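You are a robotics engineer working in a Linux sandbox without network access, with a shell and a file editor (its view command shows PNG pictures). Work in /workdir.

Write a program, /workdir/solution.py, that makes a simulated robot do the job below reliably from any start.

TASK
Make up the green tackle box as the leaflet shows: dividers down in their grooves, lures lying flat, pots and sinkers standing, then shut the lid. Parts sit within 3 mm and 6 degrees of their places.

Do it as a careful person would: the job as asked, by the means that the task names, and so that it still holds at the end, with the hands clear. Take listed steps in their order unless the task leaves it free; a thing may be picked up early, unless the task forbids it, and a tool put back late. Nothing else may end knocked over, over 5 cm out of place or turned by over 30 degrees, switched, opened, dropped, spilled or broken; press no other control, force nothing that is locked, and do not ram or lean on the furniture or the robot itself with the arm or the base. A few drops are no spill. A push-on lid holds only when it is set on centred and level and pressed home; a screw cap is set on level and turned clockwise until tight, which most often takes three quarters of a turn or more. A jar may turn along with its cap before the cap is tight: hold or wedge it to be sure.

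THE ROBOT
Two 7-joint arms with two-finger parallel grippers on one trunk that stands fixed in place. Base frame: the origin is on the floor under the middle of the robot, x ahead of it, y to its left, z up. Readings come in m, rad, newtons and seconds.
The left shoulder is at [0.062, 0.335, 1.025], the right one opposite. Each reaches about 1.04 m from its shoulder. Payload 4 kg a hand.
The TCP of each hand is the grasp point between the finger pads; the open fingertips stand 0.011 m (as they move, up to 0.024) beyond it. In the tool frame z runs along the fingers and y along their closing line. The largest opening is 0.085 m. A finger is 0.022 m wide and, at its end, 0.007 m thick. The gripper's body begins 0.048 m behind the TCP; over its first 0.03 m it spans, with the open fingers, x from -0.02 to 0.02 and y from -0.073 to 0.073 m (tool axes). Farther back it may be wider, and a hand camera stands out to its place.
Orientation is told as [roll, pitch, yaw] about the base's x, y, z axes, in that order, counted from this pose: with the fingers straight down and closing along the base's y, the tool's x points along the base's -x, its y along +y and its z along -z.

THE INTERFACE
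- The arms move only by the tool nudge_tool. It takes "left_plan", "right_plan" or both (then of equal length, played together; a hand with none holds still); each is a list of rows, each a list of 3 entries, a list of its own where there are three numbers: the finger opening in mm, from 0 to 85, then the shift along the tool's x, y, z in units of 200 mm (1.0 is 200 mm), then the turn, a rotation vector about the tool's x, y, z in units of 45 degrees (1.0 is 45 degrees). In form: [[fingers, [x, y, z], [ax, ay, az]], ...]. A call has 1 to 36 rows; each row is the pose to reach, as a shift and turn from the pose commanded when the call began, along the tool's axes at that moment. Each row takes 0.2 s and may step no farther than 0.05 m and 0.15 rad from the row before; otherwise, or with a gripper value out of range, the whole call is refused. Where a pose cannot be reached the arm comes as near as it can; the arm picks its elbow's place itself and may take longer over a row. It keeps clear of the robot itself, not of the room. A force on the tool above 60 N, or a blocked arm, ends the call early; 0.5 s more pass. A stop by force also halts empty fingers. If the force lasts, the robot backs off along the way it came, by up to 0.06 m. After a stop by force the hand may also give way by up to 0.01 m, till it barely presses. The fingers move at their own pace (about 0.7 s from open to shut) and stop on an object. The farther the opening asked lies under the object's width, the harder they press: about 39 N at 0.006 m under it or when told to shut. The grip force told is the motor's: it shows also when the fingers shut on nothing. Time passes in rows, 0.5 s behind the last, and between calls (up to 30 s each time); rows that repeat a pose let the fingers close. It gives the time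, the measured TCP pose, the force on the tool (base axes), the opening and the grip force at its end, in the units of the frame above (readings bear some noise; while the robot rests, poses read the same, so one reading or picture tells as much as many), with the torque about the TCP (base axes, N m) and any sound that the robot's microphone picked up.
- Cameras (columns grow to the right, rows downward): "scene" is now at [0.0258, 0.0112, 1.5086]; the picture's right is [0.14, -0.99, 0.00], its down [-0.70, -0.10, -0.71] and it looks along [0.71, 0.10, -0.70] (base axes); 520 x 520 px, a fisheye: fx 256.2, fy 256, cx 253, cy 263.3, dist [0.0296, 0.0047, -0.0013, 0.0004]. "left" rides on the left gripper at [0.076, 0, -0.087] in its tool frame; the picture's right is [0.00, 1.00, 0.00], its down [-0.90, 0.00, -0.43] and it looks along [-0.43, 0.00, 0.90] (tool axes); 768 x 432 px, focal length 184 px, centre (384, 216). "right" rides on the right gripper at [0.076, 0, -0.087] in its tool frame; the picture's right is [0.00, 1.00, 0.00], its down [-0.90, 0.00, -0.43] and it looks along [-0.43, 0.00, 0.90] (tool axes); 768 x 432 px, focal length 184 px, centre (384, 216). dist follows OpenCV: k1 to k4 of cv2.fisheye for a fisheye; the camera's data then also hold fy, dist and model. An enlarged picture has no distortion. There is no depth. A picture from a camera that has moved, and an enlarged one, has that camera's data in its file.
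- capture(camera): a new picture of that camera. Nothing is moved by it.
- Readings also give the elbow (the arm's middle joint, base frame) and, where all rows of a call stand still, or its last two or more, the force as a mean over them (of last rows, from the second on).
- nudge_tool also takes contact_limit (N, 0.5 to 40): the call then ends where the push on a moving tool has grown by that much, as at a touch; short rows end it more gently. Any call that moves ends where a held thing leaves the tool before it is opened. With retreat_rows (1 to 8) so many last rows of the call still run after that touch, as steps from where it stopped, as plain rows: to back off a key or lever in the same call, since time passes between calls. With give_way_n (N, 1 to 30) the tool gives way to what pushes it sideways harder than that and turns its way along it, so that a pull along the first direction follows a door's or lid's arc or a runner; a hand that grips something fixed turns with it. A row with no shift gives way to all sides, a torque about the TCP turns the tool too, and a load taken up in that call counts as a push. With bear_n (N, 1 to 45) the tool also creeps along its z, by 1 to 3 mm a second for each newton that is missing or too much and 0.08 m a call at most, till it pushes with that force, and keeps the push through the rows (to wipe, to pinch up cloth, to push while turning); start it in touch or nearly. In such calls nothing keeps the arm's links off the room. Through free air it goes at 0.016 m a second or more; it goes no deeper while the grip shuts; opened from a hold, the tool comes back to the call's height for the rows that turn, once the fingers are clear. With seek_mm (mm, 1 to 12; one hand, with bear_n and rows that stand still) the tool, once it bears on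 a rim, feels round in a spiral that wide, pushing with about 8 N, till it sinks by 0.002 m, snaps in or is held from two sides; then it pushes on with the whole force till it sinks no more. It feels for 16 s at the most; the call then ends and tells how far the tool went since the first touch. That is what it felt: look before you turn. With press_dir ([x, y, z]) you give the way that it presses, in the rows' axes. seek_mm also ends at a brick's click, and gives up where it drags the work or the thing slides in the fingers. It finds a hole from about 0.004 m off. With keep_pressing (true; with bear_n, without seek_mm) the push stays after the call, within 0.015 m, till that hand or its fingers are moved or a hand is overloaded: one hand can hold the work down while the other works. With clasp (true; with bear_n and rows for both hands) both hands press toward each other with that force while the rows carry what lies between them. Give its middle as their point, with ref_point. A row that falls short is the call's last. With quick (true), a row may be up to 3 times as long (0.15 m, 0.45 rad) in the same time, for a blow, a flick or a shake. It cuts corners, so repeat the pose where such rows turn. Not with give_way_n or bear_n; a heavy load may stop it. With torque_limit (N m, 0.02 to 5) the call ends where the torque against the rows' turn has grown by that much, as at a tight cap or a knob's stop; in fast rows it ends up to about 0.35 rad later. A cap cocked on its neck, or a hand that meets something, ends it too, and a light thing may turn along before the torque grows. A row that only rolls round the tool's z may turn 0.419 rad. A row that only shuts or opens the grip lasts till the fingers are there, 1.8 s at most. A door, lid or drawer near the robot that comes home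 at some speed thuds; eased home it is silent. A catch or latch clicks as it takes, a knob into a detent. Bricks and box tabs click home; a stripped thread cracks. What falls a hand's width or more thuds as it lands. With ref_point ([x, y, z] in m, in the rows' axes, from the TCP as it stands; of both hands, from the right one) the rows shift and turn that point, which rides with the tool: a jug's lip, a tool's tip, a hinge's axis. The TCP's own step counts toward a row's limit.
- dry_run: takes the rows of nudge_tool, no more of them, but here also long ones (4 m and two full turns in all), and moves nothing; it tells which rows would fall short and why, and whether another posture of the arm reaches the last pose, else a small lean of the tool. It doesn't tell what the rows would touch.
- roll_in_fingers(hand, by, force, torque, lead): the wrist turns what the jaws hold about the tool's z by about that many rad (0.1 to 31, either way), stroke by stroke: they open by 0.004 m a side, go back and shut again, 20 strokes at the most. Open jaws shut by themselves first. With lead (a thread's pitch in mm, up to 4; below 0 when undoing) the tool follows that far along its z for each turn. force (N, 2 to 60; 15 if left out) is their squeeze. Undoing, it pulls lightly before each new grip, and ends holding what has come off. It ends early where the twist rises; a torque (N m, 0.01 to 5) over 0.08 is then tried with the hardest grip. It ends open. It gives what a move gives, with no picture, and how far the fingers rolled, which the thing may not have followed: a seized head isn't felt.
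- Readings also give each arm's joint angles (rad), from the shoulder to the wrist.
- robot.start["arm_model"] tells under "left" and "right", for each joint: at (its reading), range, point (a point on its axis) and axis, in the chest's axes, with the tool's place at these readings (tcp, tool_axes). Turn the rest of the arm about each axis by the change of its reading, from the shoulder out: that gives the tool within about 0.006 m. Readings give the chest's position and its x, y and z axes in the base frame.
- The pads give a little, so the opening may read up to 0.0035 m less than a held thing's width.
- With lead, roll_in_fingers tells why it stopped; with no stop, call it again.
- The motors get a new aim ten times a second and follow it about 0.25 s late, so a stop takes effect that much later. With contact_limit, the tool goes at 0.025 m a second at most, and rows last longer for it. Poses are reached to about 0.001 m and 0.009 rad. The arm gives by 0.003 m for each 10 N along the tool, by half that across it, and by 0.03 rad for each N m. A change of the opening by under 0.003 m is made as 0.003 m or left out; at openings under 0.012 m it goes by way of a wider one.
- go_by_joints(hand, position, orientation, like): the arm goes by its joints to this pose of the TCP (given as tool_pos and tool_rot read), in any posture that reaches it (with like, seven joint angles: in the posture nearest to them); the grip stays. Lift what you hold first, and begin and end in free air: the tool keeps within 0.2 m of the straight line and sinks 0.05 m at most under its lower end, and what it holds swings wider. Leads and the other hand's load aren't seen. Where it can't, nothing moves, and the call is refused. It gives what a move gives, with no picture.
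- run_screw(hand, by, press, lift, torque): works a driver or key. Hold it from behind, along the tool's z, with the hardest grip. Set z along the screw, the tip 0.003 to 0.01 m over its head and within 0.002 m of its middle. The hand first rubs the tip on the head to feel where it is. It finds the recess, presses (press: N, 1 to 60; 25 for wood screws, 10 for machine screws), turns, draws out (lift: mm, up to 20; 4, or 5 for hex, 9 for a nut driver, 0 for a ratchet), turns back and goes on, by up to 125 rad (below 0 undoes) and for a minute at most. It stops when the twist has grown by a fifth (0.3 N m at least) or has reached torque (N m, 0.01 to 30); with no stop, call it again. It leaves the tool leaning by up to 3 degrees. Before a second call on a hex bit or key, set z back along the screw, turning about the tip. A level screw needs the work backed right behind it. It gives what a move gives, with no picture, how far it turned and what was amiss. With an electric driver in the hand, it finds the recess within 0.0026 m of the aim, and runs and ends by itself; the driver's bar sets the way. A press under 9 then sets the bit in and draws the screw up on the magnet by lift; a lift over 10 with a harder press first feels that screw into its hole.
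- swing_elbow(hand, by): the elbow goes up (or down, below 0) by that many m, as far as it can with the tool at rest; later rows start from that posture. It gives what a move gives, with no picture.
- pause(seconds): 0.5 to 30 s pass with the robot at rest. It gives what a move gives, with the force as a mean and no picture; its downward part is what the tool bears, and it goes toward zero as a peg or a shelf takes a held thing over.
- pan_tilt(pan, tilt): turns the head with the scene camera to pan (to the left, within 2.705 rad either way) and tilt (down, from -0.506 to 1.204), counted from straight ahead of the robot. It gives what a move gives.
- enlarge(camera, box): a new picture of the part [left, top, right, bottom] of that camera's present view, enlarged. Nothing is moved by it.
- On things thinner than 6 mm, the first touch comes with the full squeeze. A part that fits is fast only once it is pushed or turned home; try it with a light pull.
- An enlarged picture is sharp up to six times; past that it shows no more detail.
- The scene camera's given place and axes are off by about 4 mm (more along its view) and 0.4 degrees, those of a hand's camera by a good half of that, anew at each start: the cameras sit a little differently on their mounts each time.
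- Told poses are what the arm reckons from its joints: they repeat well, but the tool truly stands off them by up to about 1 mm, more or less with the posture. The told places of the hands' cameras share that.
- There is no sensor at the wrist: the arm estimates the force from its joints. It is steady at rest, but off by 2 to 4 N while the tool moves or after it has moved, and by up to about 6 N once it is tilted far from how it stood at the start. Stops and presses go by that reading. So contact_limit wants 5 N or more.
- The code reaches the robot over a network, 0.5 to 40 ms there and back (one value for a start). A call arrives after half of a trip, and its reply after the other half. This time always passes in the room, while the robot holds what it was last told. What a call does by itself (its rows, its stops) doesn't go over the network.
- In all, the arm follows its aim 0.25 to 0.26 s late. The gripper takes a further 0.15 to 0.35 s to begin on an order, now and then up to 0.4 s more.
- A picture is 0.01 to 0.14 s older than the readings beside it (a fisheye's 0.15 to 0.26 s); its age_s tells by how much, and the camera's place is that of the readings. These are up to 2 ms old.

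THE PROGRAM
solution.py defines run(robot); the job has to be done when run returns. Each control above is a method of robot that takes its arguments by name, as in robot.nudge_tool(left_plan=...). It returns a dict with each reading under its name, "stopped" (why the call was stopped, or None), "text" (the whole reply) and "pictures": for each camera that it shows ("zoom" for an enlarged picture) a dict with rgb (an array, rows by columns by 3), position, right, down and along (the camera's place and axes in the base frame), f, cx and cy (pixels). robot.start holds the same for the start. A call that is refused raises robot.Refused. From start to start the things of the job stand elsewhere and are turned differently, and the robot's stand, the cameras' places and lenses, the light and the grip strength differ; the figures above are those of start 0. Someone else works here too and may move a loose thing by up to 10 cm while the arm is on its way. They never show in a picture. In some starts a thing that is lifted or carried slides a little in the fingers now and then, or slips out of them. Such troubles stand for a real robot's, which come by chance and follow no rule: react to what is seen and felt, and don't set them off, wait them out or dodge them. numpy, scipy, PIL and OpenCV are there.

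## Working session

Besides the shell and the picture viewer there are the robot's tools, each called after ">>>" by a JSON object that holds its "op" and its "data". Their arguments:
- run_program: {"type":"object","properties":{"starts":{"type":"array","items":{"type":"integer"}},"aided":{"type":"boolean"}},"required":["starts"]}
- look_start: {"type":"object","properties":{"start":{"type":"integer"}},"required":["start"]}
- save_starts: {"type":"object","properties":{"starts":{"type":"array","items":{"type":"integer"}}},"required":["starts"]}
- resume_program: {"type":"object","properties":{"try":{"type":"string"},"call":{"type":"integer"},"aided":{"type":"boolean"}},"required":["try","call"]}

Start 0 reads:
t: 0.0
left_tool_pos: [0.5213, 0.3983, 1.0477]
left_tool_rot: [0.0, 0.0, 0.0]
left_force: [0.0, 0.0, 0.0]
left_torque: [0.0, 0.0, 0.0]
left_width: 0.085
left_grip_force: 0.0
left_joint angles: [0.41, 0.471, 0.904, 1.396, -0.367, 1.449, -2.658]
left_elbow: [0.2422, 0.259, 1.3979]
right_tool_pos: [0.3727, -0.0501, 1.0608]
right_tool_rot: [0.0, 0.0, -0.002]
right_force: [0.0, 0.0, 0.0]
right_torque: [0.0, 0.0, 0.0]
right_width: 0.085
right_grip_force: 0.0
right_joint angles: [0.618, 0.274, -0.147, 1.492, 0.04, 1.379, 2.374]
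right_elbow: [0.1548, -0.2688, 1.4301]
chest position: [0.0, -0.0, 1.025]
chest axes: [[1.0, 0.0, 0.0], [0.0, 1.0, 0.0], [0.0, 0.0, 1.0]]
head pan, tilt: [0.136, 0.778]
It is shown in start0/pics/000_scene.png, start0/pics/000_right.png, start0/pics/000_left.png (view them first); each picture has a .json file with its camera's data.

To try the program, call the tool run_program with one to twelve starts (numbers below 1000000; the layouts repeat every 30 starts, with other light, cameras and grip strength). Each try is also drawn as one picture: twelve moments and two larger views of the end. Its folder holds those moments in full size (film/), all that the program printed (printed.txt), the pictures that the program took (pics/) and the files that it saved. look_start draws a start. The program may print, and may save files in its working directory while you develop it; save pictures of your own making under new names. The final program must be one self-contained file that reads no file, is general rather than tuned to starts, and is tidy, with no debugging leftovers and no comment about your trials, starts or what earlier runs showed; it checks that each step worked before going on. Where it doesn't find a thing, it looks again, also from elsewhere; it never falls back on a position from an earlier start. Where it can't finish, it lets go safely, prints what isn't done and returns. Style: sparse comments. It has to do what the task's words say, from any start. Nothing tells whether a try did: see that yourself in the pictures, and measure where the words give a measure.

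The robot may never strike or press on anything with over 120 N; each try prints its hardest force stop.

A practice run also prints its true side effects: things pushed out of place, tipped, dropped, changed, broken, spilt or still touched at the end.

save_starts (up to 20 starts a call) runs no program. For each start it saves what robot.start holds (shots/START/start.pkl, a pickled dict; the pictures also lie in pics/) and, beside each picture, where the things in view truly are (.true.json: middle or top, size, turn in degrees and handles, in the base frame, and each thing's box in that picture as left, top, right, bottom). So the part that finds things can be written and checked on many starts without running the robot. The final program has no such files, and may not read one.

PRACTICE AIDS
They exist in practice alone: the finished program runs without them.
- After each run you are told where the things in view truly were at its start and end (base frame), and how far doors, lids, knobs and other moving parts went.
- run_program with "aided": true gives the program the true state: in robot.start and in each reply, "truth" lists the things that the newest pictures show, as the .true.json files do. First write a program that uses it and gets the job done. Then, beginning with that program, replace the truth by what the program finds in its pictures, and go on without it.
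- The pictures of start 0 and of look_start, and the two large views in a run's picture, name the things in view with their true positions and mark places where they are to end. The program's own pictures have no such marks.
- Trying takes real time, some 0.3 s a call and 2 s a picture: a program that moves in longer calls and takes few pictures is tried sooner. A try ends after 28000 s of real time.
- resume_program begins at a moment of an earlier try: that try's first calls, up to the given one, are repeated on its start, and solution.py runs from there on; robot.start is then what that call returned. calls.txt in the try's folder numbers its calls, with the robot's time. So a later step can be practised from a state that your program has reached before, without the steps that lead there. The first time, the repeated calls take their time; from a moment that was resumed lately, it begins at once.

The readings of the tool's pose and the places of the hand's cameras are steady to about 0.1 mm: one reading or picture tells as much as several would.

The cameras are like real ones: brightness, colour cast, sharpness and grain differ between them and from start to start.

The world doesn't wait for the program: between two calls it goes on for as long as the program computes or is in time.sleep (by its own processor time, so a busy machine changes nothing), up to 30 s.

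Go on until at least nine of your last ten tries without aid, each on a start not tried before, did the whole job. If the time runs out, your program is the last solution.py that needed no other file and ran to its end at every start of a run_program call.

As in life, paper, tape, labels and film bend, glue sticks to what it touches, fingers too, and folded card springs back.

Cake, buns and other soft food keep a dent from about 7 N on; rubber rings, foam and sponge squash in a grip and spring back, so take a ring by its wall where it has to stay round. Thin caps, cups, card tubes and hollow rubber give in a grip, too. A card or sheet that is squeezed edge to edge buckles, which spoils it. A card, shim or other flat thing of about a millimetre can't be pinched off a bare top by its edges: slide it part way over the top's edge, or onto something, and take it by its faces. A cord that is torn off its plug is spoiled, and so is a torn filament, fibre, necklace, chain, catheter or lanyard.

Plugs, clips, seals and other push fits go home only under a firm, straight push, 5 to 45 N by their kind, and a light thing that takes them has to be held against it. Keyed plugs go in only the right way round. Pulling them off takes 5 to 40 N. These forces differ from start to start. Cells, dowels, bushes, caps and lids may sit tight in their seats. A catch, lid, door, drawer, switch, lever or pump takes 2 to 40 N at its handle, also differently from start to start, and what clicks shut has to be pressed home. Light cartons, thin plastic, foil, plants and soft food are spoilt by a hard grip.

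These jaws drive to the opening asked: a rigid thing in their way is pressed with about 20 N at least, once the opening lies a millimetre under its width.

```bash
cd /workdir; ls -laR . | head -50; cat start0/pics/*.json; nproc; free -g; python3 -V; pip list 2>/dev/null
```

```text
.:
total 16
drwxr-xr-x  4 agent agent 4096 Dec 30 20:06 .
drwxr-xr-x 22 root  root  4096 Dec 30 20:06 ..
drwxr-xr-x  2 agent agent 4096 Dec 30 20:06 pics
drwxr-xr-x  3 agent agent 4096 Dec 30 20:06 start0

./pics:
total 8
drwxr-xr-x 2 agent agent 4096 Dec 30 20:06 .
drwxr-xr-x 4 agent agent 4096 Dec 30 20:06 ..

./start0:
total 12
drwxr-xr-x 3 agent agent 4096 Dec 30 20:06 .
drwxr-xr-x 4 agent agent 4096 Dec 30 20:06 ..
drwxr-xr-x 2 agent agent 4096 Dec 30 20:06 pics

./start0/pics:
total 1364
drwxr-xr-x 2 agent agent   4096 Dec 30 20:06 .
drwxr-xr-x 3 agent agent   4096 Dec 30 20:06 ..
-rw-r--r-- 1 agent agent    191 Jan  1  1970 000_left.json
-rw-r--r-- 1 agent agent 525237 Jan  1  1970 000_left.png
-rw-r--r-- 1 agent agent    197 Jan  1  1970 000_right.json
-rw-r--r-- 1 agent agent 449552 Jan  1  1970 000_right.png
-rw-r--r-- 1 agent agent    274 Jan  1  1970 000_scene.json
-rw-r--r-- 1 agent agent 396675 Jan  1  1970 000_scene.png
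{"position": [0.4452, 0.3983, 1.134], "right": [0.0011, 1.0, 0.0006], "down": [0.9029, -0.0012, 0.4299], "along": [0.4299, 0.0, -0.9029], "f": 183.5, "cx": 384.0, "cy": 216.0, "age_s": 0.047}{"position": [0.2965, -0.0493, 1.1487], "right": [0.0019, 1.0, 0.0001], "down": [0.9031, -0.0018, 0.4294], "along": [0.4294, -0.0006, -0.9032], "f": 183.5, "cx": 384.0, "cy": 216.0, "age_s": 0.043}{"position": [0.0258, 0.0112, 1.5086], "right": [0.1355, -0.9908, 0.0], "down": [-0.6951, -0.0951, -0.7126], "along": [0.7061, 0.0966, -0.7015], "f": 256.2, "cx": 253.0, "cy": 263.3, "fy": 256.0, "dist": [0.0296, 0.0047, -0.0013, 0.0004], "model": "fisheye", "age_s": 0.188}2
               total        used        free      shared  buff/cache   available
Mem:               3           0           3           0           0           3
Swap:              0           0           0
Python 3.13.15
```

View /workdir/start0/pics/000_scene.png

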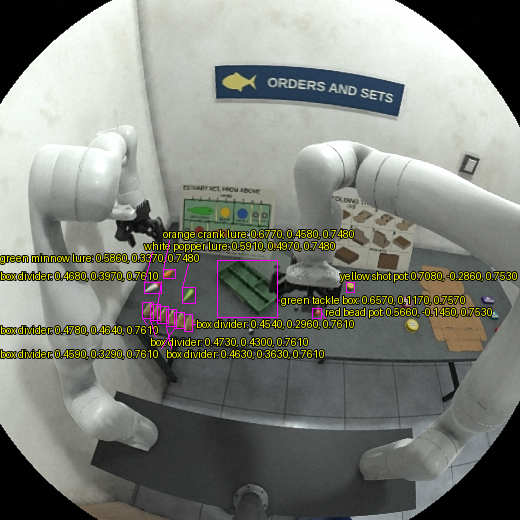

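View /workdir/start0/pics/000_right.png

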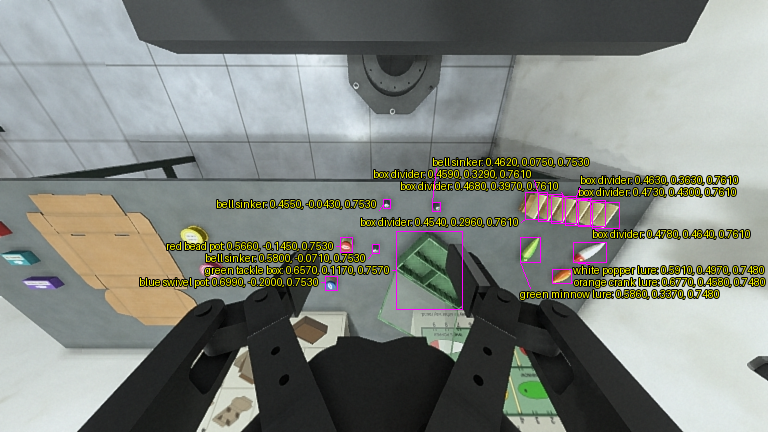

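View /workdir/start0/pics/000_left.png

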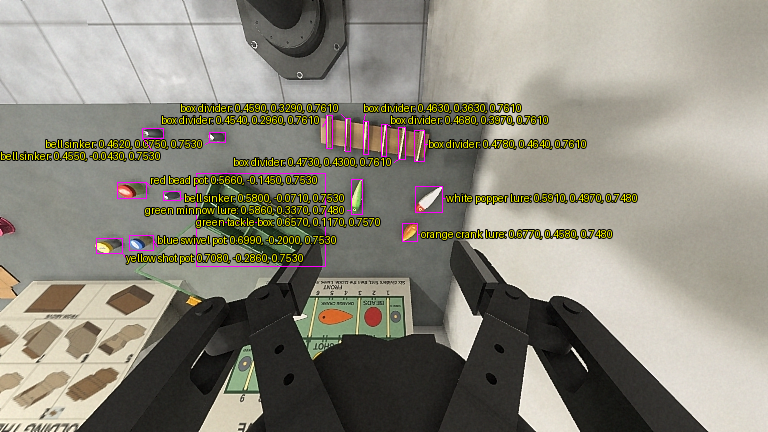

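>>> {"op": "save_starts", "data": {"starts": [0,1,2,3,4,5,6,7,8,9,10,11,12,13,14,15,16,17,18,19]}}

```text
shots/0: start.pkl, pics/000_scene.true.json, pics/000_right.true.json, pics/000_left.true.json
shots/1: start.pkl, pics/000_scene.true.json, pics/000_right.true.json, pics/000_left.true.json
shots/2: start.pkl, pics/000_scene.true.json, pics/000_right.true.json, pics/000_left.true.json
shots/3: start.pkl, pics/000_scene.true.json, pics/000_right.true.json, pics/000_left.true.json
shots/4: start.pkl, pics/000_scene.true.json, pics/000_right.true.json, pics/000_left.true.json
shots/5: start.pkl, pics/000_scene.true.json, pics/000_right.true.json, pics/000_left.true.json
shots/6: start.pkl, pics/000_scene.true.json, pics/000_right.true.json, pics/000_left.true.json
shots/7: start.pkl, pics/000_scene.true.json, pics/000_right.true.json, pics/000_left.true.json
shots/8: start.pkl, pics/000_scene.true.json, pics/000_right.true.json, pics/000_left.true.json
shots/9: start.pkl, pics/000_scene.true.json, pics/000_right.true.json, pics/000_left.true.json
shots/10: start.pkl, pics/000_scene.true.json, pics/000_right.true.json, pics/000_left.true.json
shots/11: start.pkl, pics/000_scene.true.json, pics/000_right.true.json, pics/000_left.true.json
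shots/12: start.pkl, pics/000_scene.true.json, pics/000_right.true.json, pics/000_left.true.json
shots/13: start.pkl, pics/000_scene.true.json, pics/000_right.true.json, pics/000_left.true.json
shots/14: start.pkl, pics/000_scene.true.json, pics/000_right.true.json, pics/000_left.true.json
shots/15: start.pkl, pics/000_scene.true.json, pics/000_right.true.json, pics/000_left.true.json
shots/16: start.pkl, pics/000_scene.true.json, pics/000_right.true.json, pics/000_left.true.json
shots/17: start.pkl, pics/000_scene.true.json, pics/000_right.true.json, pics/000_left.true.json
shots/18: start.pkl, pics/000_scene.true.json, pics/000_right.true.json, pics/000_left.true.json
shots/19: start.pkl, pics/000_scene.true.json, pics/000_right.true.json, pics/000_left.true.json
```

>>> {"op": "look_start", "data": {"start": 1}}

```text
t: 0.0
left_tool_pos: [0.4378, 0.3226, 1.0636]
left_tool_rot: [0.0, -0.001, 0.002]
left_force: [0.0, 0.0, 0.0]
left_torque: [0.0, 0.0, 0.0]
left_width: 0.0852
left_grip_force: 0.1
left_joint angles: [-0.911, 0.574, -1.531, 1.588, 0.576, 1.532, 2.505]
left_elbow: [0.188, 0.5139, 1.3811]
right_tool_pos: [0.3762, -0.0167, 1.0556]
right_tool_rot: [0.002, 0.0, 0.0]
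right_force: [0.0, 0.0, 0.0]
right_torque: [0.0, 0.0, 0.0]
right_width: 0.0852
right_grip_force: 0.1
right_joint angles: [0.74, 0.33, -0.052, 1.426, 0.016, 1.384, 2.347]
right_elbow: [0.164, -0.2419, 1.423]
chest position: [0.0, -0.0001, 1.0247]
chest axes: [[1.0, 0.0004, 0.0], [-0.0004, 1.0, 0.0], [0.0, 0.0, 1.0]]
head pan, tilt: [0.12, 1.014]
pictures: runs/002_start1/pics/000_scene.png, runs/002_start1/pics/000_right.png, runs/002_start1/pics/000_left.png
```

>>> {"op": "save_starts", "data": {"starts": [20,21,22,23,24,25,26,27,28,29]}}

```text
shots/20: start.pkl, pics/000_scene.true.json, pics/000_right.true.json, pics/000_left.true.json
shots/21: start.pkl, pics/000_scene.true.json, pics/000_right.true.json, pics/000_left.true.json
shots/22: start.pkl, pics/000_scene.true.json, pics/000_right.true.json, pics/000_left.true.json
shots/23: start.pkl, pics/000_scene.true.json, pics/000_right.true.json, pics/000_left.true.json
shots/24: start.pkl, pics/000_scene.true.json, pics/000_right.true.json, pics/000_left.true.json
shots/25: start.pkl, pics/000_scene.true.json, pics/000_right.true.json, pics/000_left.true.json
shots/26: start.pkl, pics/000_scene.true.json, pics/000_right.true.json, pics/000_left.true.json
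shots/27: start.pkl, pics/000_scene.true.json, pics/000_right.true.json, pics/000_left.true.json
shots/28: start.pkl, pics/000_scene.true.json, pics/000_right.true.json, pics/000_left.true.json
shots/29: start.pkl, pics/000_scene.true.json, pics/000_right.true.json, pics/000_left.true.json
```

```bash
cd /workdir; ls shots/0 shots/0/pics; cat shots/0/pics/000_scene.true.json; echo; python3 -c "
import pickle
d=pickle.load(open('shots/0/start.pkl','rb'))
for k,v in d.items():
    if k=='pictures':
        for c,p in v.items(): print(c,{a:(b.shape if hasattr(b,'shape') else b) for a,b in p.items()})
    else: print(k,repr(v))
"
```

```text
shots/0:
pics
start.pkl

shots/0/pics:
000_left.json
000_left.png
000_left.true.json
000_right.json
000_right.png
000_right.true.json
000_scene.json
000_scene.png
000_scene.true.json
{"time_s": 0.0, "things": [{"name": "green tackle box", "centre": [0.657, 0.117, 0.757], "size": [0.246, 0.121, 0.034], "yaw": -129.0, "tilt": 0, "foot_top_z": [0.74, 0.774], "box": [217, 260, 277, 317]}, {"name": "box divider", "centre": [0.478, 0.464, 0.761], "size": [0.003, 0.055, 0.03], "yaw": -98.0, "tilt": 0, "foot_top_z": [0.746, 0.775], "box": [142, 302, 153, 318]}, {"name": "box divider", "centre": [0.473, 0.43, 0.761], "size": [0.003, 0.055, 0.03], "yaw": -98.0, "tilt": 0, "foot_top_z": [0.746, 0.775], "box": [150, 304, 160, 320]}, {"name": "box divider", "centre": [0.468, 0.397, 0.761], "size": [0.003, 0.055, 0.03], "yaw": -98.0, "tilt": 0, "foot_top_z": [0.746, 0.775], "box": [157, 306, 168, 323]}, {"name": "box divider", "centre": [0.463, 0.363, 0.761], "size": [0.003, 0.055, 0.03], "yaw": -98.0, "tilt": 0, "foot_top_z": [0.746, 0.775], "box": [166, 309, 176, 326]}, {"name": "box divider", "centre": [0.459, 0.329, 0.761], "size": [0.003, 0.055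, 0.03], "yaw": -98.0, "tilt": 0, "foot_top_z": [0.746, 0.775], "box": [174, 312, 184, 328]}, {"name": "box divider", "centre": [0.454, 0.296, 0.761], "size": [0.003, 0.055, 0.03], "yaw": -98.0, "tilt": 0, "foot_top_z": [0.746, 0.775], "box": [184, 314, 192, 331]}, {"name": "green minnow lure", "centre": [0.586, 0.337, 0.748], "size": [0.078, 0.02, 0.016], "yaw": -15.0, "tilt": 3, "foot_top_z": [0.739, 0.757], "box": [182, 287, 195, 303]}, {"name": "white popper lure", "centre": [0.591, 0.497, 0.748], "size": [0.078, 0.022, 0.017], "yaw": -43.0, "tilt": 3, "foot_top_z": [0.739, 0.758], "box": [144, 282, 161, 293]}, {"name": "orange crank lure", "centre": [0.677, 0.458, 0.748], "size": [0.054, 0.024, 0.017], "yaw": 148.0, "tilt": 3, "foot_top_z": [0.739, 0.758], "box": [163, 269, 175, 278]}, {"name": "yellow shot pot", "centre": [0.708, -0.286, 0.753], "size": [0.028, 0.028, 0.026], "yaw": -88.0, "tilt": 0, "foot_top_z": [0.74, 0.766], "box": [346, 282, 354, 292]}, {"name": "blue swivel pot", "centre": [0.699, -0.2, 0.753], "size": [0.028, 0.028, 0.026], "yaw": 10.0, "tilt": 0, "foot_top_z": [0.74, 0.766]}, {"name": "red bead pot", "centre": [0.566, -0.145, 0.753], "size": [0.028, 0.028, 0.026], "yaw": -104.0, "tilt": 0, "foot_top_z": [0.74, 0.766], "box": [312, 308, 321, 318]}, {"name": "bell sinker", "centre": [0.462, 0.075, 0.753], "size": [0.016, 0.016, 0.027], "yaw": 171.0, "tilt": 0, "foot_top_z": [0.74, 0.767]}, {"name": "bell sinker", "centre": [0.455, -0.043, 0.753], "size": [0.016, 0.016, 0.027], "yaw": 18.0, "tilt": 0, "foot_top_z": [0.74, 0.767]}, {"name": "bell sinker", "centre": [0.58, -0.071, 0.753], "size": [0.016, 0.016, 0.027], "yaw": 3.0, "tilt": 0, "foot_top_z": [0.74, 0.767]}]}
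stopped None
text 't: 0.0\nleft_tool_pos: [0.5213, 0.3983, 1.0477]\nleft_tool_rot: [0.0, 0.0, 0.0]\nleft_force: [0.0, 0.0, 0.0]\nleft_torque: [0.0, 0.0, 0.0]\nleft_width: 0.085\nleft_grip_force: 0.0\nleft_joint angles: [0.41, 0.471, 0.904, 1.396, -0.367, 1.449, -2.658]\nleft_elbow: [0.2422, 0.259, 1.3979]\nright_tool_pos: [0.3727, -0.0501, 1.0608]\nright_tool_rot: [0.0, 0.0, -0.002]\nright_force: [0.0, 0.0, 0.0]\nright_torque: [0.0, 0.0, 0.0]\nright_width: 0.085\nright_grip_force: 0.0\nright_joint angles: [0.618, 0.274, -0.147, 1.492, 0.04, 1.379, 2.374]\nright_elbow: [0.1548, -0.2688, 1.4301]\nchest position: [0.0, -0.0, 1.025]\nchest axes: [[1.0, 0.0, 0.0], [0.0, 1.0, 0.0], [0.0, 0.0, 1.0]]\nhead pan, tilt: [0.136, 0.778]'
t 0.0
left_tool_pos [0.5213, 0.3983, 1.0477]
left_tool_rot [0.0, 0.0, 0.0]
left_force [0.0, 0.0, 0.0]
left_torque [0.0, 0.0, 0.0]
left_width 0.085
left_grip_force 0.0
left_joint angles [0.41, 0.471, 0.904, 1.396, -0.367, 1.449, -2.658]
left_elbow [0.2422, 0.259, 1.3979]
right_tool_pos [0.3727, -0.0501, 1.0608]
right_tool_rot [0.0, 0.0, -0.002]
right_force [0.0, 0.0, 0.0]
right_torque [0.0, 0.0, 0.0]
right_width 0.085
right_grip_force 0.0
right_joint angles [0.618, 0.274, -0.147, 1.492, 0.04, 1.379, 2.374]
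right_elbow [0.1548, -0.2688, 1.4301]
chest position [0.0, -0.0, 1.025]
chest axes [[1.0, 0.0, 0.0], [0.0, 1.0, 0.0], [0.0, 0.0, 1.0]]
head pan, tilt [0.136, 0.778]
scene {'position': (3,), 'right': (3,), 'down': (3,), 'along': (3,), 'f': 256.2, 'cx': 253.0, 'cy': 263.3, 'fy': 256.0, 'dist': (4,), 'model': 'fisheye', 'age_s': 0.188, 'rgb': (520, 520, 3)}
right {'position': (3,), 'right': (3,), 'down': (3,), 'along': (3,), 'f': 183.5, 'cx': 384.0, 'cy': 216.0, 'age_s': 0.043, 'rgb': (432, 768, 3)}
left {'position': (3,), 'right': (3,), 'down': (3,), 'along': (3,), 'f': 183.5, 'cx': 384.0, 'cy': 216.0, 'age_s': 0.047, 'rgb': (432, 768, 3)}
arm_model {'left': {'at': [0.41085, 0.47072, 0.90356, 1.39591, -0.36722, 1.4488, -2.65883], 'range': [[-3.05433, 3.05433], [-2.19911, 2.19911], [-3.05433, 3.05433], [0.03491, 2.53073], [-3.05433, 3.05433], [-2.04204, 2.04204], [-3.05433, 3.05433]], 'point': [[0.06, 0.33, -0.1284], [0.0621, 0.3349, 0.0], [0.1522, 0.3027, 0.1875], [0.2421, 0.2592, 0.3727], [0.4279, 0.3498, 0.3452], [0.5211, 0.3984, 0.3324], [0.5213, 0.3983, 0.1649]], 'axis': [[0.0, 0.0, -1.0], [0.3994, 0.9168, 0.0], [0.4157, -0.1811, 0.8913], [-0.3947, 0.847, 0.3562], [0.8792, 0.4607, -0.1212], [-0.4641, 0.8858, -0.0001], [0.0005, 0.0001, -1.0]], 'slides': [False, False, False, False, False, False, False], 'tcp': [0.5214, 0.3983, 0.0229], 'tool_axes': [[-1.0, 0.0001, -0.0005], [0.0001, 1.0, 0.0001], [0.0005, 0.0001, -1.0]]}, 'right': {'at': [0.61767, 0.27419, -0.14678, 1.49138, 0.04032, 1.37933, 2.37382], 'range': [[-3.05433, 3.05433], [-2.19911, 2.19911], [-3.05433, 3.05433], [0.03491, 2.53073], [-3.05433, 3.05433], [-2.04204, 2.04204], [-3.05433, 3.05433]], 'point': [[0.06, -0.33, -0.1284], [0.0631, -0.3344, 0.0], [0.1132, -0.3066, 0.2025], [0.1553, -0.269, 0.4053], [0.2983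, -0.1224, 0.3658], [0.373, -0.0502, 0.3456], [0.3729, -0.0501, 0.1782]], 'axis': [[0.0, 0.0, 1.0], [-0.5791, 0.8153, 0.0], [-0.2207, -0.1568, -0.9627], [-0.6877, 0.7249, 0.0396], [-0.707, -0.6811, 0.1906], [-0.6938, 0.7202, 0.0], [0.0003, 0.0002, 1.0]], 'slides': [False, False, False, False, False, False, False], 'tcp': [0.3728, -0.0501, 0.0361], 'tool_axes': [[-1.0, 0.0011, 0.0003], [0.0011, 1.0, -0.0002], [-0.0003, -0.0002, -1.0]]}}
```

View /workdir/runs/002_start1/pics/000_scene.png

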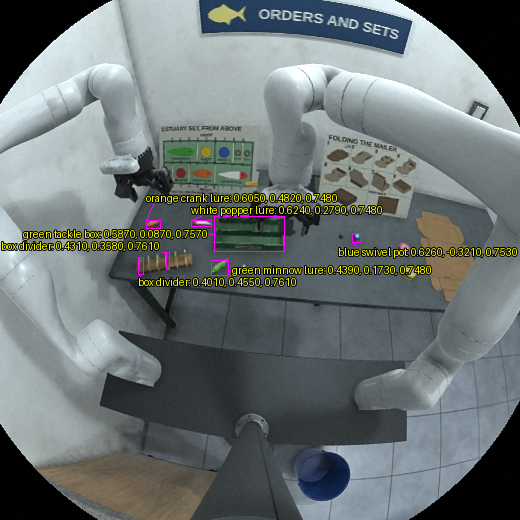

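```bash
cd /workdir; cat > tab.py <<'E'
import json,glob,pickle
for s in range(30):
    T={}
    for c in ['scene','left','right']:
        for t in json.load(open(f'shots/{s}/pics/000_{c}.true.json'))['things']:
            T[(t['name'],tuple(t['centre']))]=t
    d=pickle.load(open(f'shots/{s}/start.pkl','rb'))
    print('==',s,'L',d['left_tool_pos'],'R',d['right_tool_pos'],d['head pan, tilt'],d['chest position'])
    out=[]
    for (n,c),t in sorted(T.items()):
        out.append(f"{n.split()[0][:3]}{n.split()[-1][:3]} {c[0]:.3f},{c[1]:.3f}"+(f",{c[2]:.3f} y{t['yaw']:.0f} {t['size']}" if 'tackle' in n else f" y{t['yaw']:.0f}" if 'lure' in n else ''))
    print('  '+' | '.join(out))
E
python3 tab.py
python3 -c "
from PIL import Image
for k in range(2):
    M=Image.new('RGB',(520*4,260*4))
    for i in range(15):
        s=k*15+i
        M.paste(Image.open(f'shots/{s}/pics/000_scene.png').crop((0,110,520,370)),(520*(i%4),260*(i//4)))
    M.save(f'm{k}.png')
"
```

```text
== 0 L [0.5213, 0.3983, 1.0477] R [0.3727, -0.0501, 1.0608] [0.136, 0.778] [0.0, -0.0, 1.025]
  belsin 0.455,-0.043 | belsin 0.462,0.075 | belsin 0.580,-0.071 | blupot 0.699,-0.200 | boxdiv 0.454,0.296 | boxdiv 0.459,0.329 | boxdiv 0.463,0.363 | boxdiv 0.468,0.397 | boxdiv 0.473,0.430 | boxdiv 0.478,0.464 | grelur 0.586,0.337 y-15 | grebox 0.657,0.117,0.757 y-129 [0.246, 0.121, 0.034] | oralur 0.677,0.458 y148 | redpot 0.566,-0.145 | whilur 0.591,0.497 y-43 | yelpot 0.708,-0.286
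== 1 L [0.4378, 0.3226, 1.0636] R [0.3762, -0.0167, 1.0556] [0.12, 1.014] [0.0, -0.0001, 1.0247]
  belsin 0.445,0.090 | belsin 0.626,-0.074 | belsin 0.627,-0.260 | blupot 0.626,-0.321 | boxdiv 0.401,0.455 | boxdiv 0.411,0.422 | boxdiv 0.421,0.390 | boxdiv 0.431,0.358 | boxdiv 0.442,0.325 | boxdiv 0.452,0.293 | grelur 0.439,0.173 y144 | grebox 0.587,0.087,0.757 y-86 [0.246, 0.121, 0.034] | oralur 0.605,0.482 y121 | redpot 0.698,0.079 | whilur 0.624,0.279 y89 | yelpot 0.764,-0.030
== 2 L [0.4863, 0.2417, 1.0569] R [0.5173, -0.1667, 1.0285] [0.216, 0.724] [-0.0, 0.0, 1.025]
  belsin 0.492,-0.187 | belsin 0.537,-0.193 | belsin 0.765,-0.326 | blupot 0.599,-0.144 | boxdiv 0.463,0.284 | boxdiv 0.464,0.250 | boxdiv 0.465,0.216 | boxdiv 0.466,0.182 | boxdiv 0.468,0.148 | boxdiv 0.469,0.114 | grelur 0.581,0.288 y-71 | grebox 0.656,0.035,0.757 y32 [0.246, 0.121, 0.034] | oralur 0.514,0.379 y11 | redpot 0.738,-0.372 | whilur 0.668,0.398 y-78 | yelpot 0.729,-0.177
== 3 L [0.5389, 0.3362, 1.0106] R [0.4389, -0.1357, 1.0653] [0.375, 1.201] [0.0002, 0.0002, 1.0249]
  belsin 0.437,-0.248 | belsin 0.635,-0.250 | belsin 0.645,0.016 | blupot 0.532,-0.290 | boxdiv 0.465,0.375 | boxdiv 0.469,0.342 | boxdiv 0.474,0.308 | boxdiv 0.478,0.274 | boxdiv 0.482,0.240 | boxdiv 0.487,0.207 | grelur 0.577,0.250 y-151 | grebox 0.482,-0.056,0.757 y-129 [0.246, 0.121, 0.034] | oralur 0.388,0.404 y93 | redpot 0.433,-0.307 | whilur 0.379,0.167 y-179 | yelpot 0.662,-0.032
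== 4 L [0.4739, 0.2657, 1.0298] R [0.4305, -0.1616, 1.0694] [-0.133, 1.011] [0.0002, -0.0, 1.0248]
  belsin 0.441,-0.379 | belsin 0.473,-0.299 | belsin 0.540,-0.168 | blupot 0.542,0.151 | boxdiv 0.372,0.213 | boxdiv 0.372,0.247 | boxdiv 0.372,0.281 | boxdiv 0.372,0.315 | boxdiv 0.372,0.349 | boxdiv 0.372,0.383 | grelur 0.435,0.231 y102 | grebox 0.381,0.009,0.757 y-71 [0.246, 0.121, 0.034] | oralur 0.525,0.023 y113 | redpot 0.634,-0.101 | whilur 0.295,0.340 y53 | yelpot 0.358,-0.381
== 5 L [0.4537, 0.2989, 1.0485] R [0.4441, -0.121, 1.0743] [-0.101, 0.997] [0.0001, 0.0002, 1.0248]
  belsin 0.359,-0.150 | belsin 0.435,-0.322 | belsin 0.465,-0.113 | blupot 0.447,-0.240 | boxdiv 0.380,0.426 | boxdiv 0.391,0.394 | boxdiv 0.402,0.361 | boxdiv 0.413,0.329 | boxdiv 0.424,0.297 | boxdiv 0.435,0.265 | grelur 0.600,0.218 y173 | grebox 0.507,0.006,0.757 y-7 [0.246, 0.121, 0.034] | oralur 0.544,0.261 y2 | redpot 0.458,-0.158 | whilur 0.633,0.329 y-37 | yelpot 0.352,-0.223
== 6 L [0.49, 0.2359, 1.0559] R [0.5072, -0.1964, 1.022] [0.293, 1.059] [0.0, -0.0, 1.0247]
  belsin 0.335,-0.170 | belsin 0.491,-0.150 | belsin 0.557,-0.346 | blupot 0.258,-0.006 | boxdiv 0.317,0.193 | boxdiv 0.317,0.227 | boxdiv 0.318,0.261 | boxdiv 0.319,0.295 | boxdiv 0.319,0.329 | boxdiv 0.320,0.363 | grelur 0.412,0.143 y-132 | grebox 0.444,-0.050,0.757 y-173 [0.246, 0.121, 0.034] | oralur 0.480,0.145 y-94 | redpot 0.369,-0.249 | whilur 0.491,0.332 y38 | yelpot 0.624,-0.162
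== 7 L [0.5105, 0.1869, 1.0173] R [0.4578, -0.2934, 1.0583] [-0.23, 1.054] [0.0002, 0.0, 1.0248]
  belsin 0.396,-0.312 | belsin 0.396,0.048 | belsin 0.457,-0.276 | blupot 0.559,-0.296 | boxdiv 0.452,0.090 | boxdiv 0.454,0.124 | boxdiv 0.457,0.158 | boxdiv 0.459,0.192 | boxdiv 0.462,0.226 | boxdiv 0.464,0.260 | grelur 0.667,0.185 y84 | grebox 0.619,-0.059,0.757 y-106 [0.246, 0.121, 0.034] | oralur 0.549,0.193 y120 | redpot 0.740,-0.332 | whilur 0.626,0.400 y38 | yelpot 0.702,-0.240
== 8 L [0.5264, 0.3884, 1.0362] R [0.5372, -0.0773, 0.9873] [0.227, 1.037] [-0.0, -0.0, 1.0249]
  belsin 0.352,-0.150 | belsin 0.451,-0.288 | belsin 0.518,-0.243 | blupot 0.466,-0.094 | boxdiv 0.404,0.309 | boxdiv 0.408,0.343 | boxdiv 0.413,0.377 | boxdiv 0.417,0.410 | boxdiv 0.421,0.444 | boxdiv 0.425,0.478 | grelur 0.550,0.243 y43 | grebox 0.480,0.077,0.757 y5 [0.246, 0.121, 0.034] | oralur 0.607,0.407 y-71 | redpot 0.698,-0.028 | whilur 0.632,0.293 y107 | yelpot 0.464,-0.343
== 9 L [0.4682, 0.2757, 1.0812] R [0.5234, -0.1447, 1.0221] [-0.068, 0.997] [0.0, -0.0001, 1.0248]
  belsin 0.460,-0.022 | belsin 0.554,-0.334 | belsin 0.575,-0.155 | blupot 0.503,-0.162 | boxdiv 0.408,0.437 | boxdiv 0.414,0.403 | boxdiv 0.420,0.370 | boxdiv 0.426,0.336 | boxdiv 0.432,0.303 | boxdiv 0.438,0.269 | grelur 0.576,0.495 y66 | grebox 0.575,0.030,0.757 y-90 [0.246, 0.121, 0.034] | oralur 0.635,0.229 y-82 | redpot 0.474,-0.301 | whilur 0.541,0.401 y142 | yelpot 0.462,0.045
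== 10 L [0.4608, 0.2881, 1.0511] R [0.444, -0.119, 1.0878] [-0.059, 0.901] [-0.0, 0.0, 1.0248]
  belsin 0.340,-0.255 | belsin 0.522,-0.238 | belsin 0.552,-0.117 | blupot 0.344,-0.365 | boxdiv 0.368,0.261 | boxdiv 0.372,0.295 | boxdiv 0.377,0.329 | boxdiv 0.381,0.363 | boxdiv 0.386,0.396 | boxdiv 0.390,0.430 | grelur 0.406,0.492 y-152 | grebox 0.432,0.087,0.757 y-49 [0.246, 0.121, 0.034] | oralur 0.520,0.288 y1 | redpot 0.601,-0.180 | whilur 0.540,0.438 y-20 | yelpot 0.410,-0.114
== 11 L [0.4887, 0.3931, 1.0815] R [0.4552, -0.0633, 1.0209] [0.065, 0.953] [-0.0, -0.0, 1.0246]
  belsin 0.452,-0.274 | belsin 0.568,-0.142 | belsin 0.688,-0.118 | blupot 0.439,-0.211 | boxdiv 0.449,0.371 | boxdiv 0.449,0.405 | boxdiv 0.449,0.439 | boxdiv 0.450,0.269 | boxdiv 0.450,0.303 | boxdiv 0.450,0.337 | grelur 0.594,0.454 y27 | grebox 0.609,0.071,0.757 y128 [0.246, 0.121, 0.034] | oralur 0.681,0.300 y-78 | redpot 0.427,-0.116 | whilur 0.597,0.286 y76 | yelpot 0.822,-0.015
== 12 L [0.5265, 0.3327, 1.0366] R [0.529, -0.1267, 0.9915] [-0.175, 0.892] [0.0, 0.0001, 1.0248]
  belsin 0.505,-0.141 | belsin 0.610,-0.111 | belsin 0.651,-0.323 | blupot 0.501,-0.240 | boxdiv 0.493,0.216 | boxdiv 0.497,0.250 | boxdiv 0.501,0.284 | boxdiv 0.505,0.317 | boxdiv 0.508,0.351 | boxdiv 0.512,0.385 | grelur 0.706,0.242 y138 | grebox 0.540,0.030,0.757 y179 [0.246, 0.121, 0.034] | oralur 0.625,0.268 y-168 | redpot 0.712,-0.101 | whilur 0.603,0.371 y130 | yelpot 0.711,0.115
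== 13 L [0.5199, 0.452, 0.9614] R [0.446, -0.1122, 1.0567] [-0.229, 0.684] [0.0001, -0.0001, 1.0248]
  belsin 0.615,-0.098 | belsin 0.775,-0.161 | belsin 0.794,-0.036 | blupot 0.544,-0.213 | boxdiv 0.419,0.411 | boxdiv 0.423,0.377 | boxdiv 0.427,0.344 | boxdiv 0.431,0.310 | boxdiv 0.436,0.276 | boxdiv 0.440,0.242 | grelur 0.698,0.194 y-3 | grebox 0.519,0.038,0.757 y-24 [0.246, 0.121, 0.034] | oralur 0.625,0.422 y44 | redpot 0.670,-0.124 | whilur 0.612,0.260 y-179 | yelpot 0.688,-0.343
== 14 L [0.494, 0.3859, 1.0877] R [0.3759, -0.0166, 0.9853] [0.14, 0.714] [0.0001, 0.0001, 1.0246]
  belsin 0.344,-0.221 | belsin 0.431,0.112 | belsin 0.639,-0.117 | blupot 0.358,-0.085 | boxdiv 0.380,0.278 | boxdiv 0.386,0.312 | boxdiv 0.392,0.345 | boxdiv 0.397,0.379 | boxdiv 0.403,0.412 | boxdiv 0.409,0.446 | grelur 0.547,0.412 y-94 | grebox 0.540,0.082,0.757 y-88 [0.246, 0.121, 0.034] | oralur 0.644,0.449 y114 | redpot 0.429,-0.109 | whilur 0.582,0.277 y-40 | yelpot 0.681,0.084
== 15 L [0.5037, 0.2034, 1.0478] R [0.4113, -0.2054, 1.0863] [-0.354, 0.955] [-0.0002, -0.0001, 1.0247]
  belsin 0.266,0.172 | belsin 0.442,-0.285 | belsin 0.513,-0.183 | blupot 0.557,-0.225 | boxdiv 0.342,0.207 | boxdiv 0.354,0.238 | boxdiv 0.367,0.270 | boxdiv 0.379,0.302 | boxdiv 0.391,0.333 | boxdiv 0.404,0.365 | grelur 0.421,0.087 y-18 | grebox 0.360,-0.029,0.757 y-178 [0.246, 0.121, 0.034] | oralur 0.333,0.131 y1 | redpot 0.507,-0.319 | whilur 0.569,0.330 y-84 | yelpot 0.437,-0.174
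== 16 L [0.5439, 0.3384, 0.9994] R [0.506, -0.1981, 1.0095] [0.382, 0.77] [0.0, 0.0002, 1.0247]
  belsin 0.394,-0.227 | belsin 0.540,-0.401 | belsin 0.658,-0.322 | blupot 0.366,-0.061 | boxdiv 0.363,0.105 | boxdiv 0.366,0.139 | boxdiv 0.369,0.173 | boxdiv 0.372,0.207 | boxdiv 0.375,0.240 | boxdiv 0.379,0.274 | grelur 0.496,0.267 y-143 | grebox 0.567,-0.003,0.757 y146 [0.246, 0.121, 0.034] | oralur 0.497,0.430 y80 | redpot 0.517,-0.169 | whilur 0.639,0.409 y-63 | yelpot 0.385,-0.127
== 17 L [0.4677, 0.2755, 1.0902] R [0.4469, -0.1093, 1.0652] [-0.082, 0.768] [-0.0, -0.0001, 1.0248]
  belsin 0.600,-0.093 | belsin 0.738,-0.009 | belsin 0.827,-0.126 | blupot 0.537,-0.358 | boxdiv 0.491,0.506 | boxdiv 0.498,0.473 | boxdiv 0.505,0.440 | boxdiv 0.513,0.407 | boxdiv 0.520,0.374 | boxdiv 0.527,0.340 | grelur 0.553,0.253 y-148 | grebox 0.551,0.071,0.757 y-170 [0.246, 0.121, 0.034] | oralur 0.421,0.203 y-155 | redpot 0.619,-0.276 | whilur 0.713,0.225 y-96 | yelpot 0.619,-0.184
== 18 L [0.4944, 0.2259, 0.9909] R [0.4478, -0.1037, 1.0523] [0.042, 0.965] [-0.0002, -0.0002, 1.0247]
  belsin 0.299,-0.085 | belsin 0.416,0.010 | belsin 0.559,-0.219 | blupot 0.450,-0.369 | boxdiv 0.373,0.369 | boxdiv 0.388,0.339 | boxdiv 0.404,0.308 | boxdiv 0.419,0.278 | boxdiv 0.434,0.247 | boxdiv 0.449,0.217 | grelur 0.349,0.009 y-81 | grebox 0.517,-0.046,0.757 y-94 [0.246, 0.121, 0.034] | oralur 0.353,0.427 y-176 | redpot 0.335,-0.381 | whilur 0.618,0.440 y139 | yelpot 0.389,-0.189
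== 19 L [0.4624, 0.285, 1.0327] R [0.4195, -0.189, 1.075] [0.101, 0.974] [0.0002, 0.0002, 1.0247]
  belsin 0.452,-0.058 | belsin 0.630,-0.284 | belsin 0.746,-0.365 | blupot 0.797,-0.158 | boxdiv 0.512,0.347 | boxdiv 0.516,0.313 | boxdiv 0.520,0.280 | boxdiv 0.524,0.246 | boxdiv 0.528,0.212 | boxdiv 0.532,0.178 | grelur 0.482,-0.006 y177 | grebox 0.639,-0.026,0.757 y77 [0.246, 0.121, 0.034] | oralur 0.705,0.222 y59 | redpot 0.522,-0.297 | whilur 0.822,-0.040 y83 | yelpot 0.462,-0.141
== 20 L [0.4989, 0.2145, 1.0145] R [0.4949, -0.2265, 1.0502] [-0.187, 0.585] [-0.0001, -0.0001, 1.0248]
  belsin 0.410,-0.200 | belsin 0.711,-0.031 | belsin 0.733,-0.258 | blupot 0.622,-0.215 | boxdiv 0.474,0.124 | boxdiv 0.476,0.158 | boxdiv 0.478,0.192 | boxdiv 0.480,0.226 | boxdiv 0.482,0.259 | boxdiv 0.485,0.293 | grelur 0.694,0.253 y160 | grebox 0.536,-0.042,0.757 y155 [0.246, 0.121, 0.034] | oralur 0.652,0.405 y160 | redpot 0.551,-0.377 | whilur 0.600,0.295 y65 | yelpot 0.617,0.106
== 21 L [0.4693, 0.2744, 1.062] R [0.4499, -0.0948, 1.0703] [0.257, 0.867] [-0.0002, 0.0, 1.0248]
  belsin 0.361,-0.231 | belsin 0.488,-0.167 | belsin 0.593,-0.300 | blupot 0.525,-0.470 | boxdiv 0.429,0.194 | boxdiv 0.441,0.226 | boxdiv 0.454,0.258 | boxdiv 0.466,0.289 | boxdiv 0.479,0.321 | boxdiv 0.491,0.352 | grelur 0.334,0.117 y-78 | grebox 0.515,0.057,0.757 y177 [0.246, 0.121, 0.034] | oralur 0.557,0.199 y-105 | redpot 0.534,-0.133 | whilur 0.335,0.426 y-45 | yelpot 0.604,-0.184
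== 22 L [0.4633, 0.2838, 1.078] R [0.4538, -0.0783, 1.0885] [0.412, 0.742] [0.0001, -0.0001, 1.0248]
  belsin 0.449,-0.072 | belsin 0.497,-0.190 | belsin 0.508,-0.394 | blupot 0.569,-0.315 | boxdiv 0.525,0.240 | boxdiv 0.525,0.274 | boxdiv 0.525,0.308 | boxdiv 0.525,0.342 | boxdiv 0.525,0.376 | boxdiv 0.525,0.410 | grelur 0.530,0.490 y-20 | grebox 0.572,0.066,0.757 y76 [0.246, 0.121, 0.034] | oralur 0.453,0.340 y-71 | redpot 0.652,-0.141 | whilur 0.619,0.321 y-99 | yelpot 0.638,-0.305
== 23 L [0.416, 0.1953, 1.0712] R [0.5169, -0.1677, 1.0231] [0.131, 1.011] [-0.0001, -0.0001, 1.0249]
  belsin 0.334,-0.161 | belsin 0.341,-0.086 | belsin 0.485,-0.296 | blupot 0.280,-0.203 | boxdiv 0.306,0.188 | boxdiv 0.311,0.222 | boxdiv 0.316,0.256 | boxdiv 0.321,0.289 | boxdiv 0.326,0.323 | boxdiv 0.332,0.356 | grelur 0.236,0.253 y-88 | grebox 0.457,0.016,0.757 y-76 [0.246, 0.121, 0.034] | oralur 0.302,0.432 y167 | redpot 0.368,-0.409 | whilur 0.498,0.206 y35 | yelpot 0.541,-0.251
== 24 L [0.4814, 0.2515, 1.0317] R [0.5336, -0.0997, 0.988] [-0.201, 0.855] [-0.0, -0.0001, 1.0247]
  belsin 0.403,-0.289 | belsin 0.611,-0.212 | belsin 0.691,-0.198 | blupot 0.456,-0.060 | boxdiv 0.397,0.191 | boxdiv 0.398,0.225 | boxdiv 0.399,0.259 | boxdiv 0.401,0.293 | boxdiv 0.402,0.327 | boxdiv 0.404,0.361 | grelur 0.625,0.379 y178 | grebox 0.465,0.064,0.757 y-14 [0.246, 0.121, 0.034] | oralur 0.634,0.306 y96 | redpot 0.560,-0.122 | whilur 0.453,0.435 y37 | yelpot 0.401,-0.400
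== 25 L [0.5142, 0.3586, 1.0349] R [0.3762, -0.0069, 1.0606] [0.014, 0.901] [0.0001, -0.0001, 1.0248]
  belsin 0.313,-0.025 | belsin 0.428,-0.272 | belsin 0.444,-0.108 | blupot 0.533,-0.001 | boxdiv 0.299,0.267 | boxdiv 0.307,0.300 | boxdiv 0.316,0.333 | boxdiv 0.325,0.366 | boxdiv 0.334,0.399 | boxdiv 0.343,0.431 | grelur 0.475,0.294 y-111 | grebox 0.363,0.109,0.757 y-16 [0.246, 0.121, 0.034] | oralur 0.550,0.296 y48 | redpot 0.323,-0.264 | whilur 0.554,0.139 y-101 | yelpot 0.439,-0.054
== 26 L [0.5105, 0.186, 1.0501] R [0.476, -0.2626, 1.0667] [-0.255, 0.899] [-0.0, 0.0, 1.0247]
  belsin 0.461,-0.136 | belsin 0.582,-0.250 | belsin 0.697,-0.328 | blupot 0.697,-0.218 | boxdiv 0.463,0.143 | boxdiv 0.475,0.174 | boxdiv 0.488,0.206 | boxdiv 0.501,0.237 | boxdiv 0.514,0.269 | boxdiv 0.526,0.300 | grelur 0.616,0.110 y146 | grebox 0.649,-0.089,0.757 y167 [0.246, 0.121, 0.034] | oralur 0.689,0.225 y-162 | redpot 0.521,-0.314 | whilur 0.650,0.411 y163 | yelpot 0.442,-0.076
== 27 L [0.4684, 0.2757, 1.0403] R [0.5268, -0.1332, 1.006] [-0.04, 0.77] [-0.0, -0.0, 1.0249]
  belsin 0.519,-0.150 | belsin 0.620,-0.231 | belsin 0.628,-0.384 | blupot 0.419,0.113 | boxdiv 0.457,0.259 | boxdiv 0.461,0.293 | boxdiv 0.464,0.326 | boxdiv 0.467,0.360 | boxdiv 0.470,0.394 | boxdiv 0.474,0.428 | grelur 0.642,0.335 y76 | grebox 0.539,0.079,0.757 y90 [0.246, 0.121, 0.034] | oralur 0.678,0.218 y-42 | redpot 0.681,-0.167 | whilur 0.673,0.125 y-165 | yelpot 0.559,-0.211
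== 28 L [0.4879, 0.2381, 0.9977] R [0.4378, -0.1403, 1.0498] [0.052, 0.965] [-0.0, -0.0, 1.0247]
  belsin 0.417,-0.097 | belsin 0.520,-0.410 | belsin 0.631,-0.221 | blupot 0.369,-0.122 | boxdiv 0.453,0.338 | boxdiv 0.459,0.304 | boxdiv 0.464,0.270 | boxdiv 0.469,0.237 | boxdiv 0.475,0.203 | boxdiv 0.480,0.170 | grelur 0.381,0.410 y121 | grebox 0.570,-0.032,0.757 y115 [0.246, 0.121, 0.034] | oralur 0.621,0.365 y-31 | redpot 0.367,-0.257 | whilur 0.359,0.013 y-91 | yelpot 0.454,-0.312
== 29 L [0.4398, 0.3208, 1.0852] R [0.4555, -0.0616, 1.0801] [0.023, 0.969] [-0.0002, 0.0001, 1.0248]
  belsin 0.377,0.147 | belsin 0.381,-0.008 | belsin 0.483,-0.049 | blupot 0.377,-0.233 | boxdiv 0.377,0.295 | boxdiv 0.389,0.326 | boxdiv 0.402,0.358 | boxdiv 0.414,0.389 | boxdiv 0.427,0.421 | boxdiv 0.439,0.452 | grelur 0.494,0.180 y-95 | grebox 0.640,0.040,0.757 y96 [0.246, 0.121, 0.034] | oralur 0.518,0.305 y-33 | redpot 0.521,-0.228 | whilur 0.568,0.380 y41 | yelpot 0.503,-0.110
```

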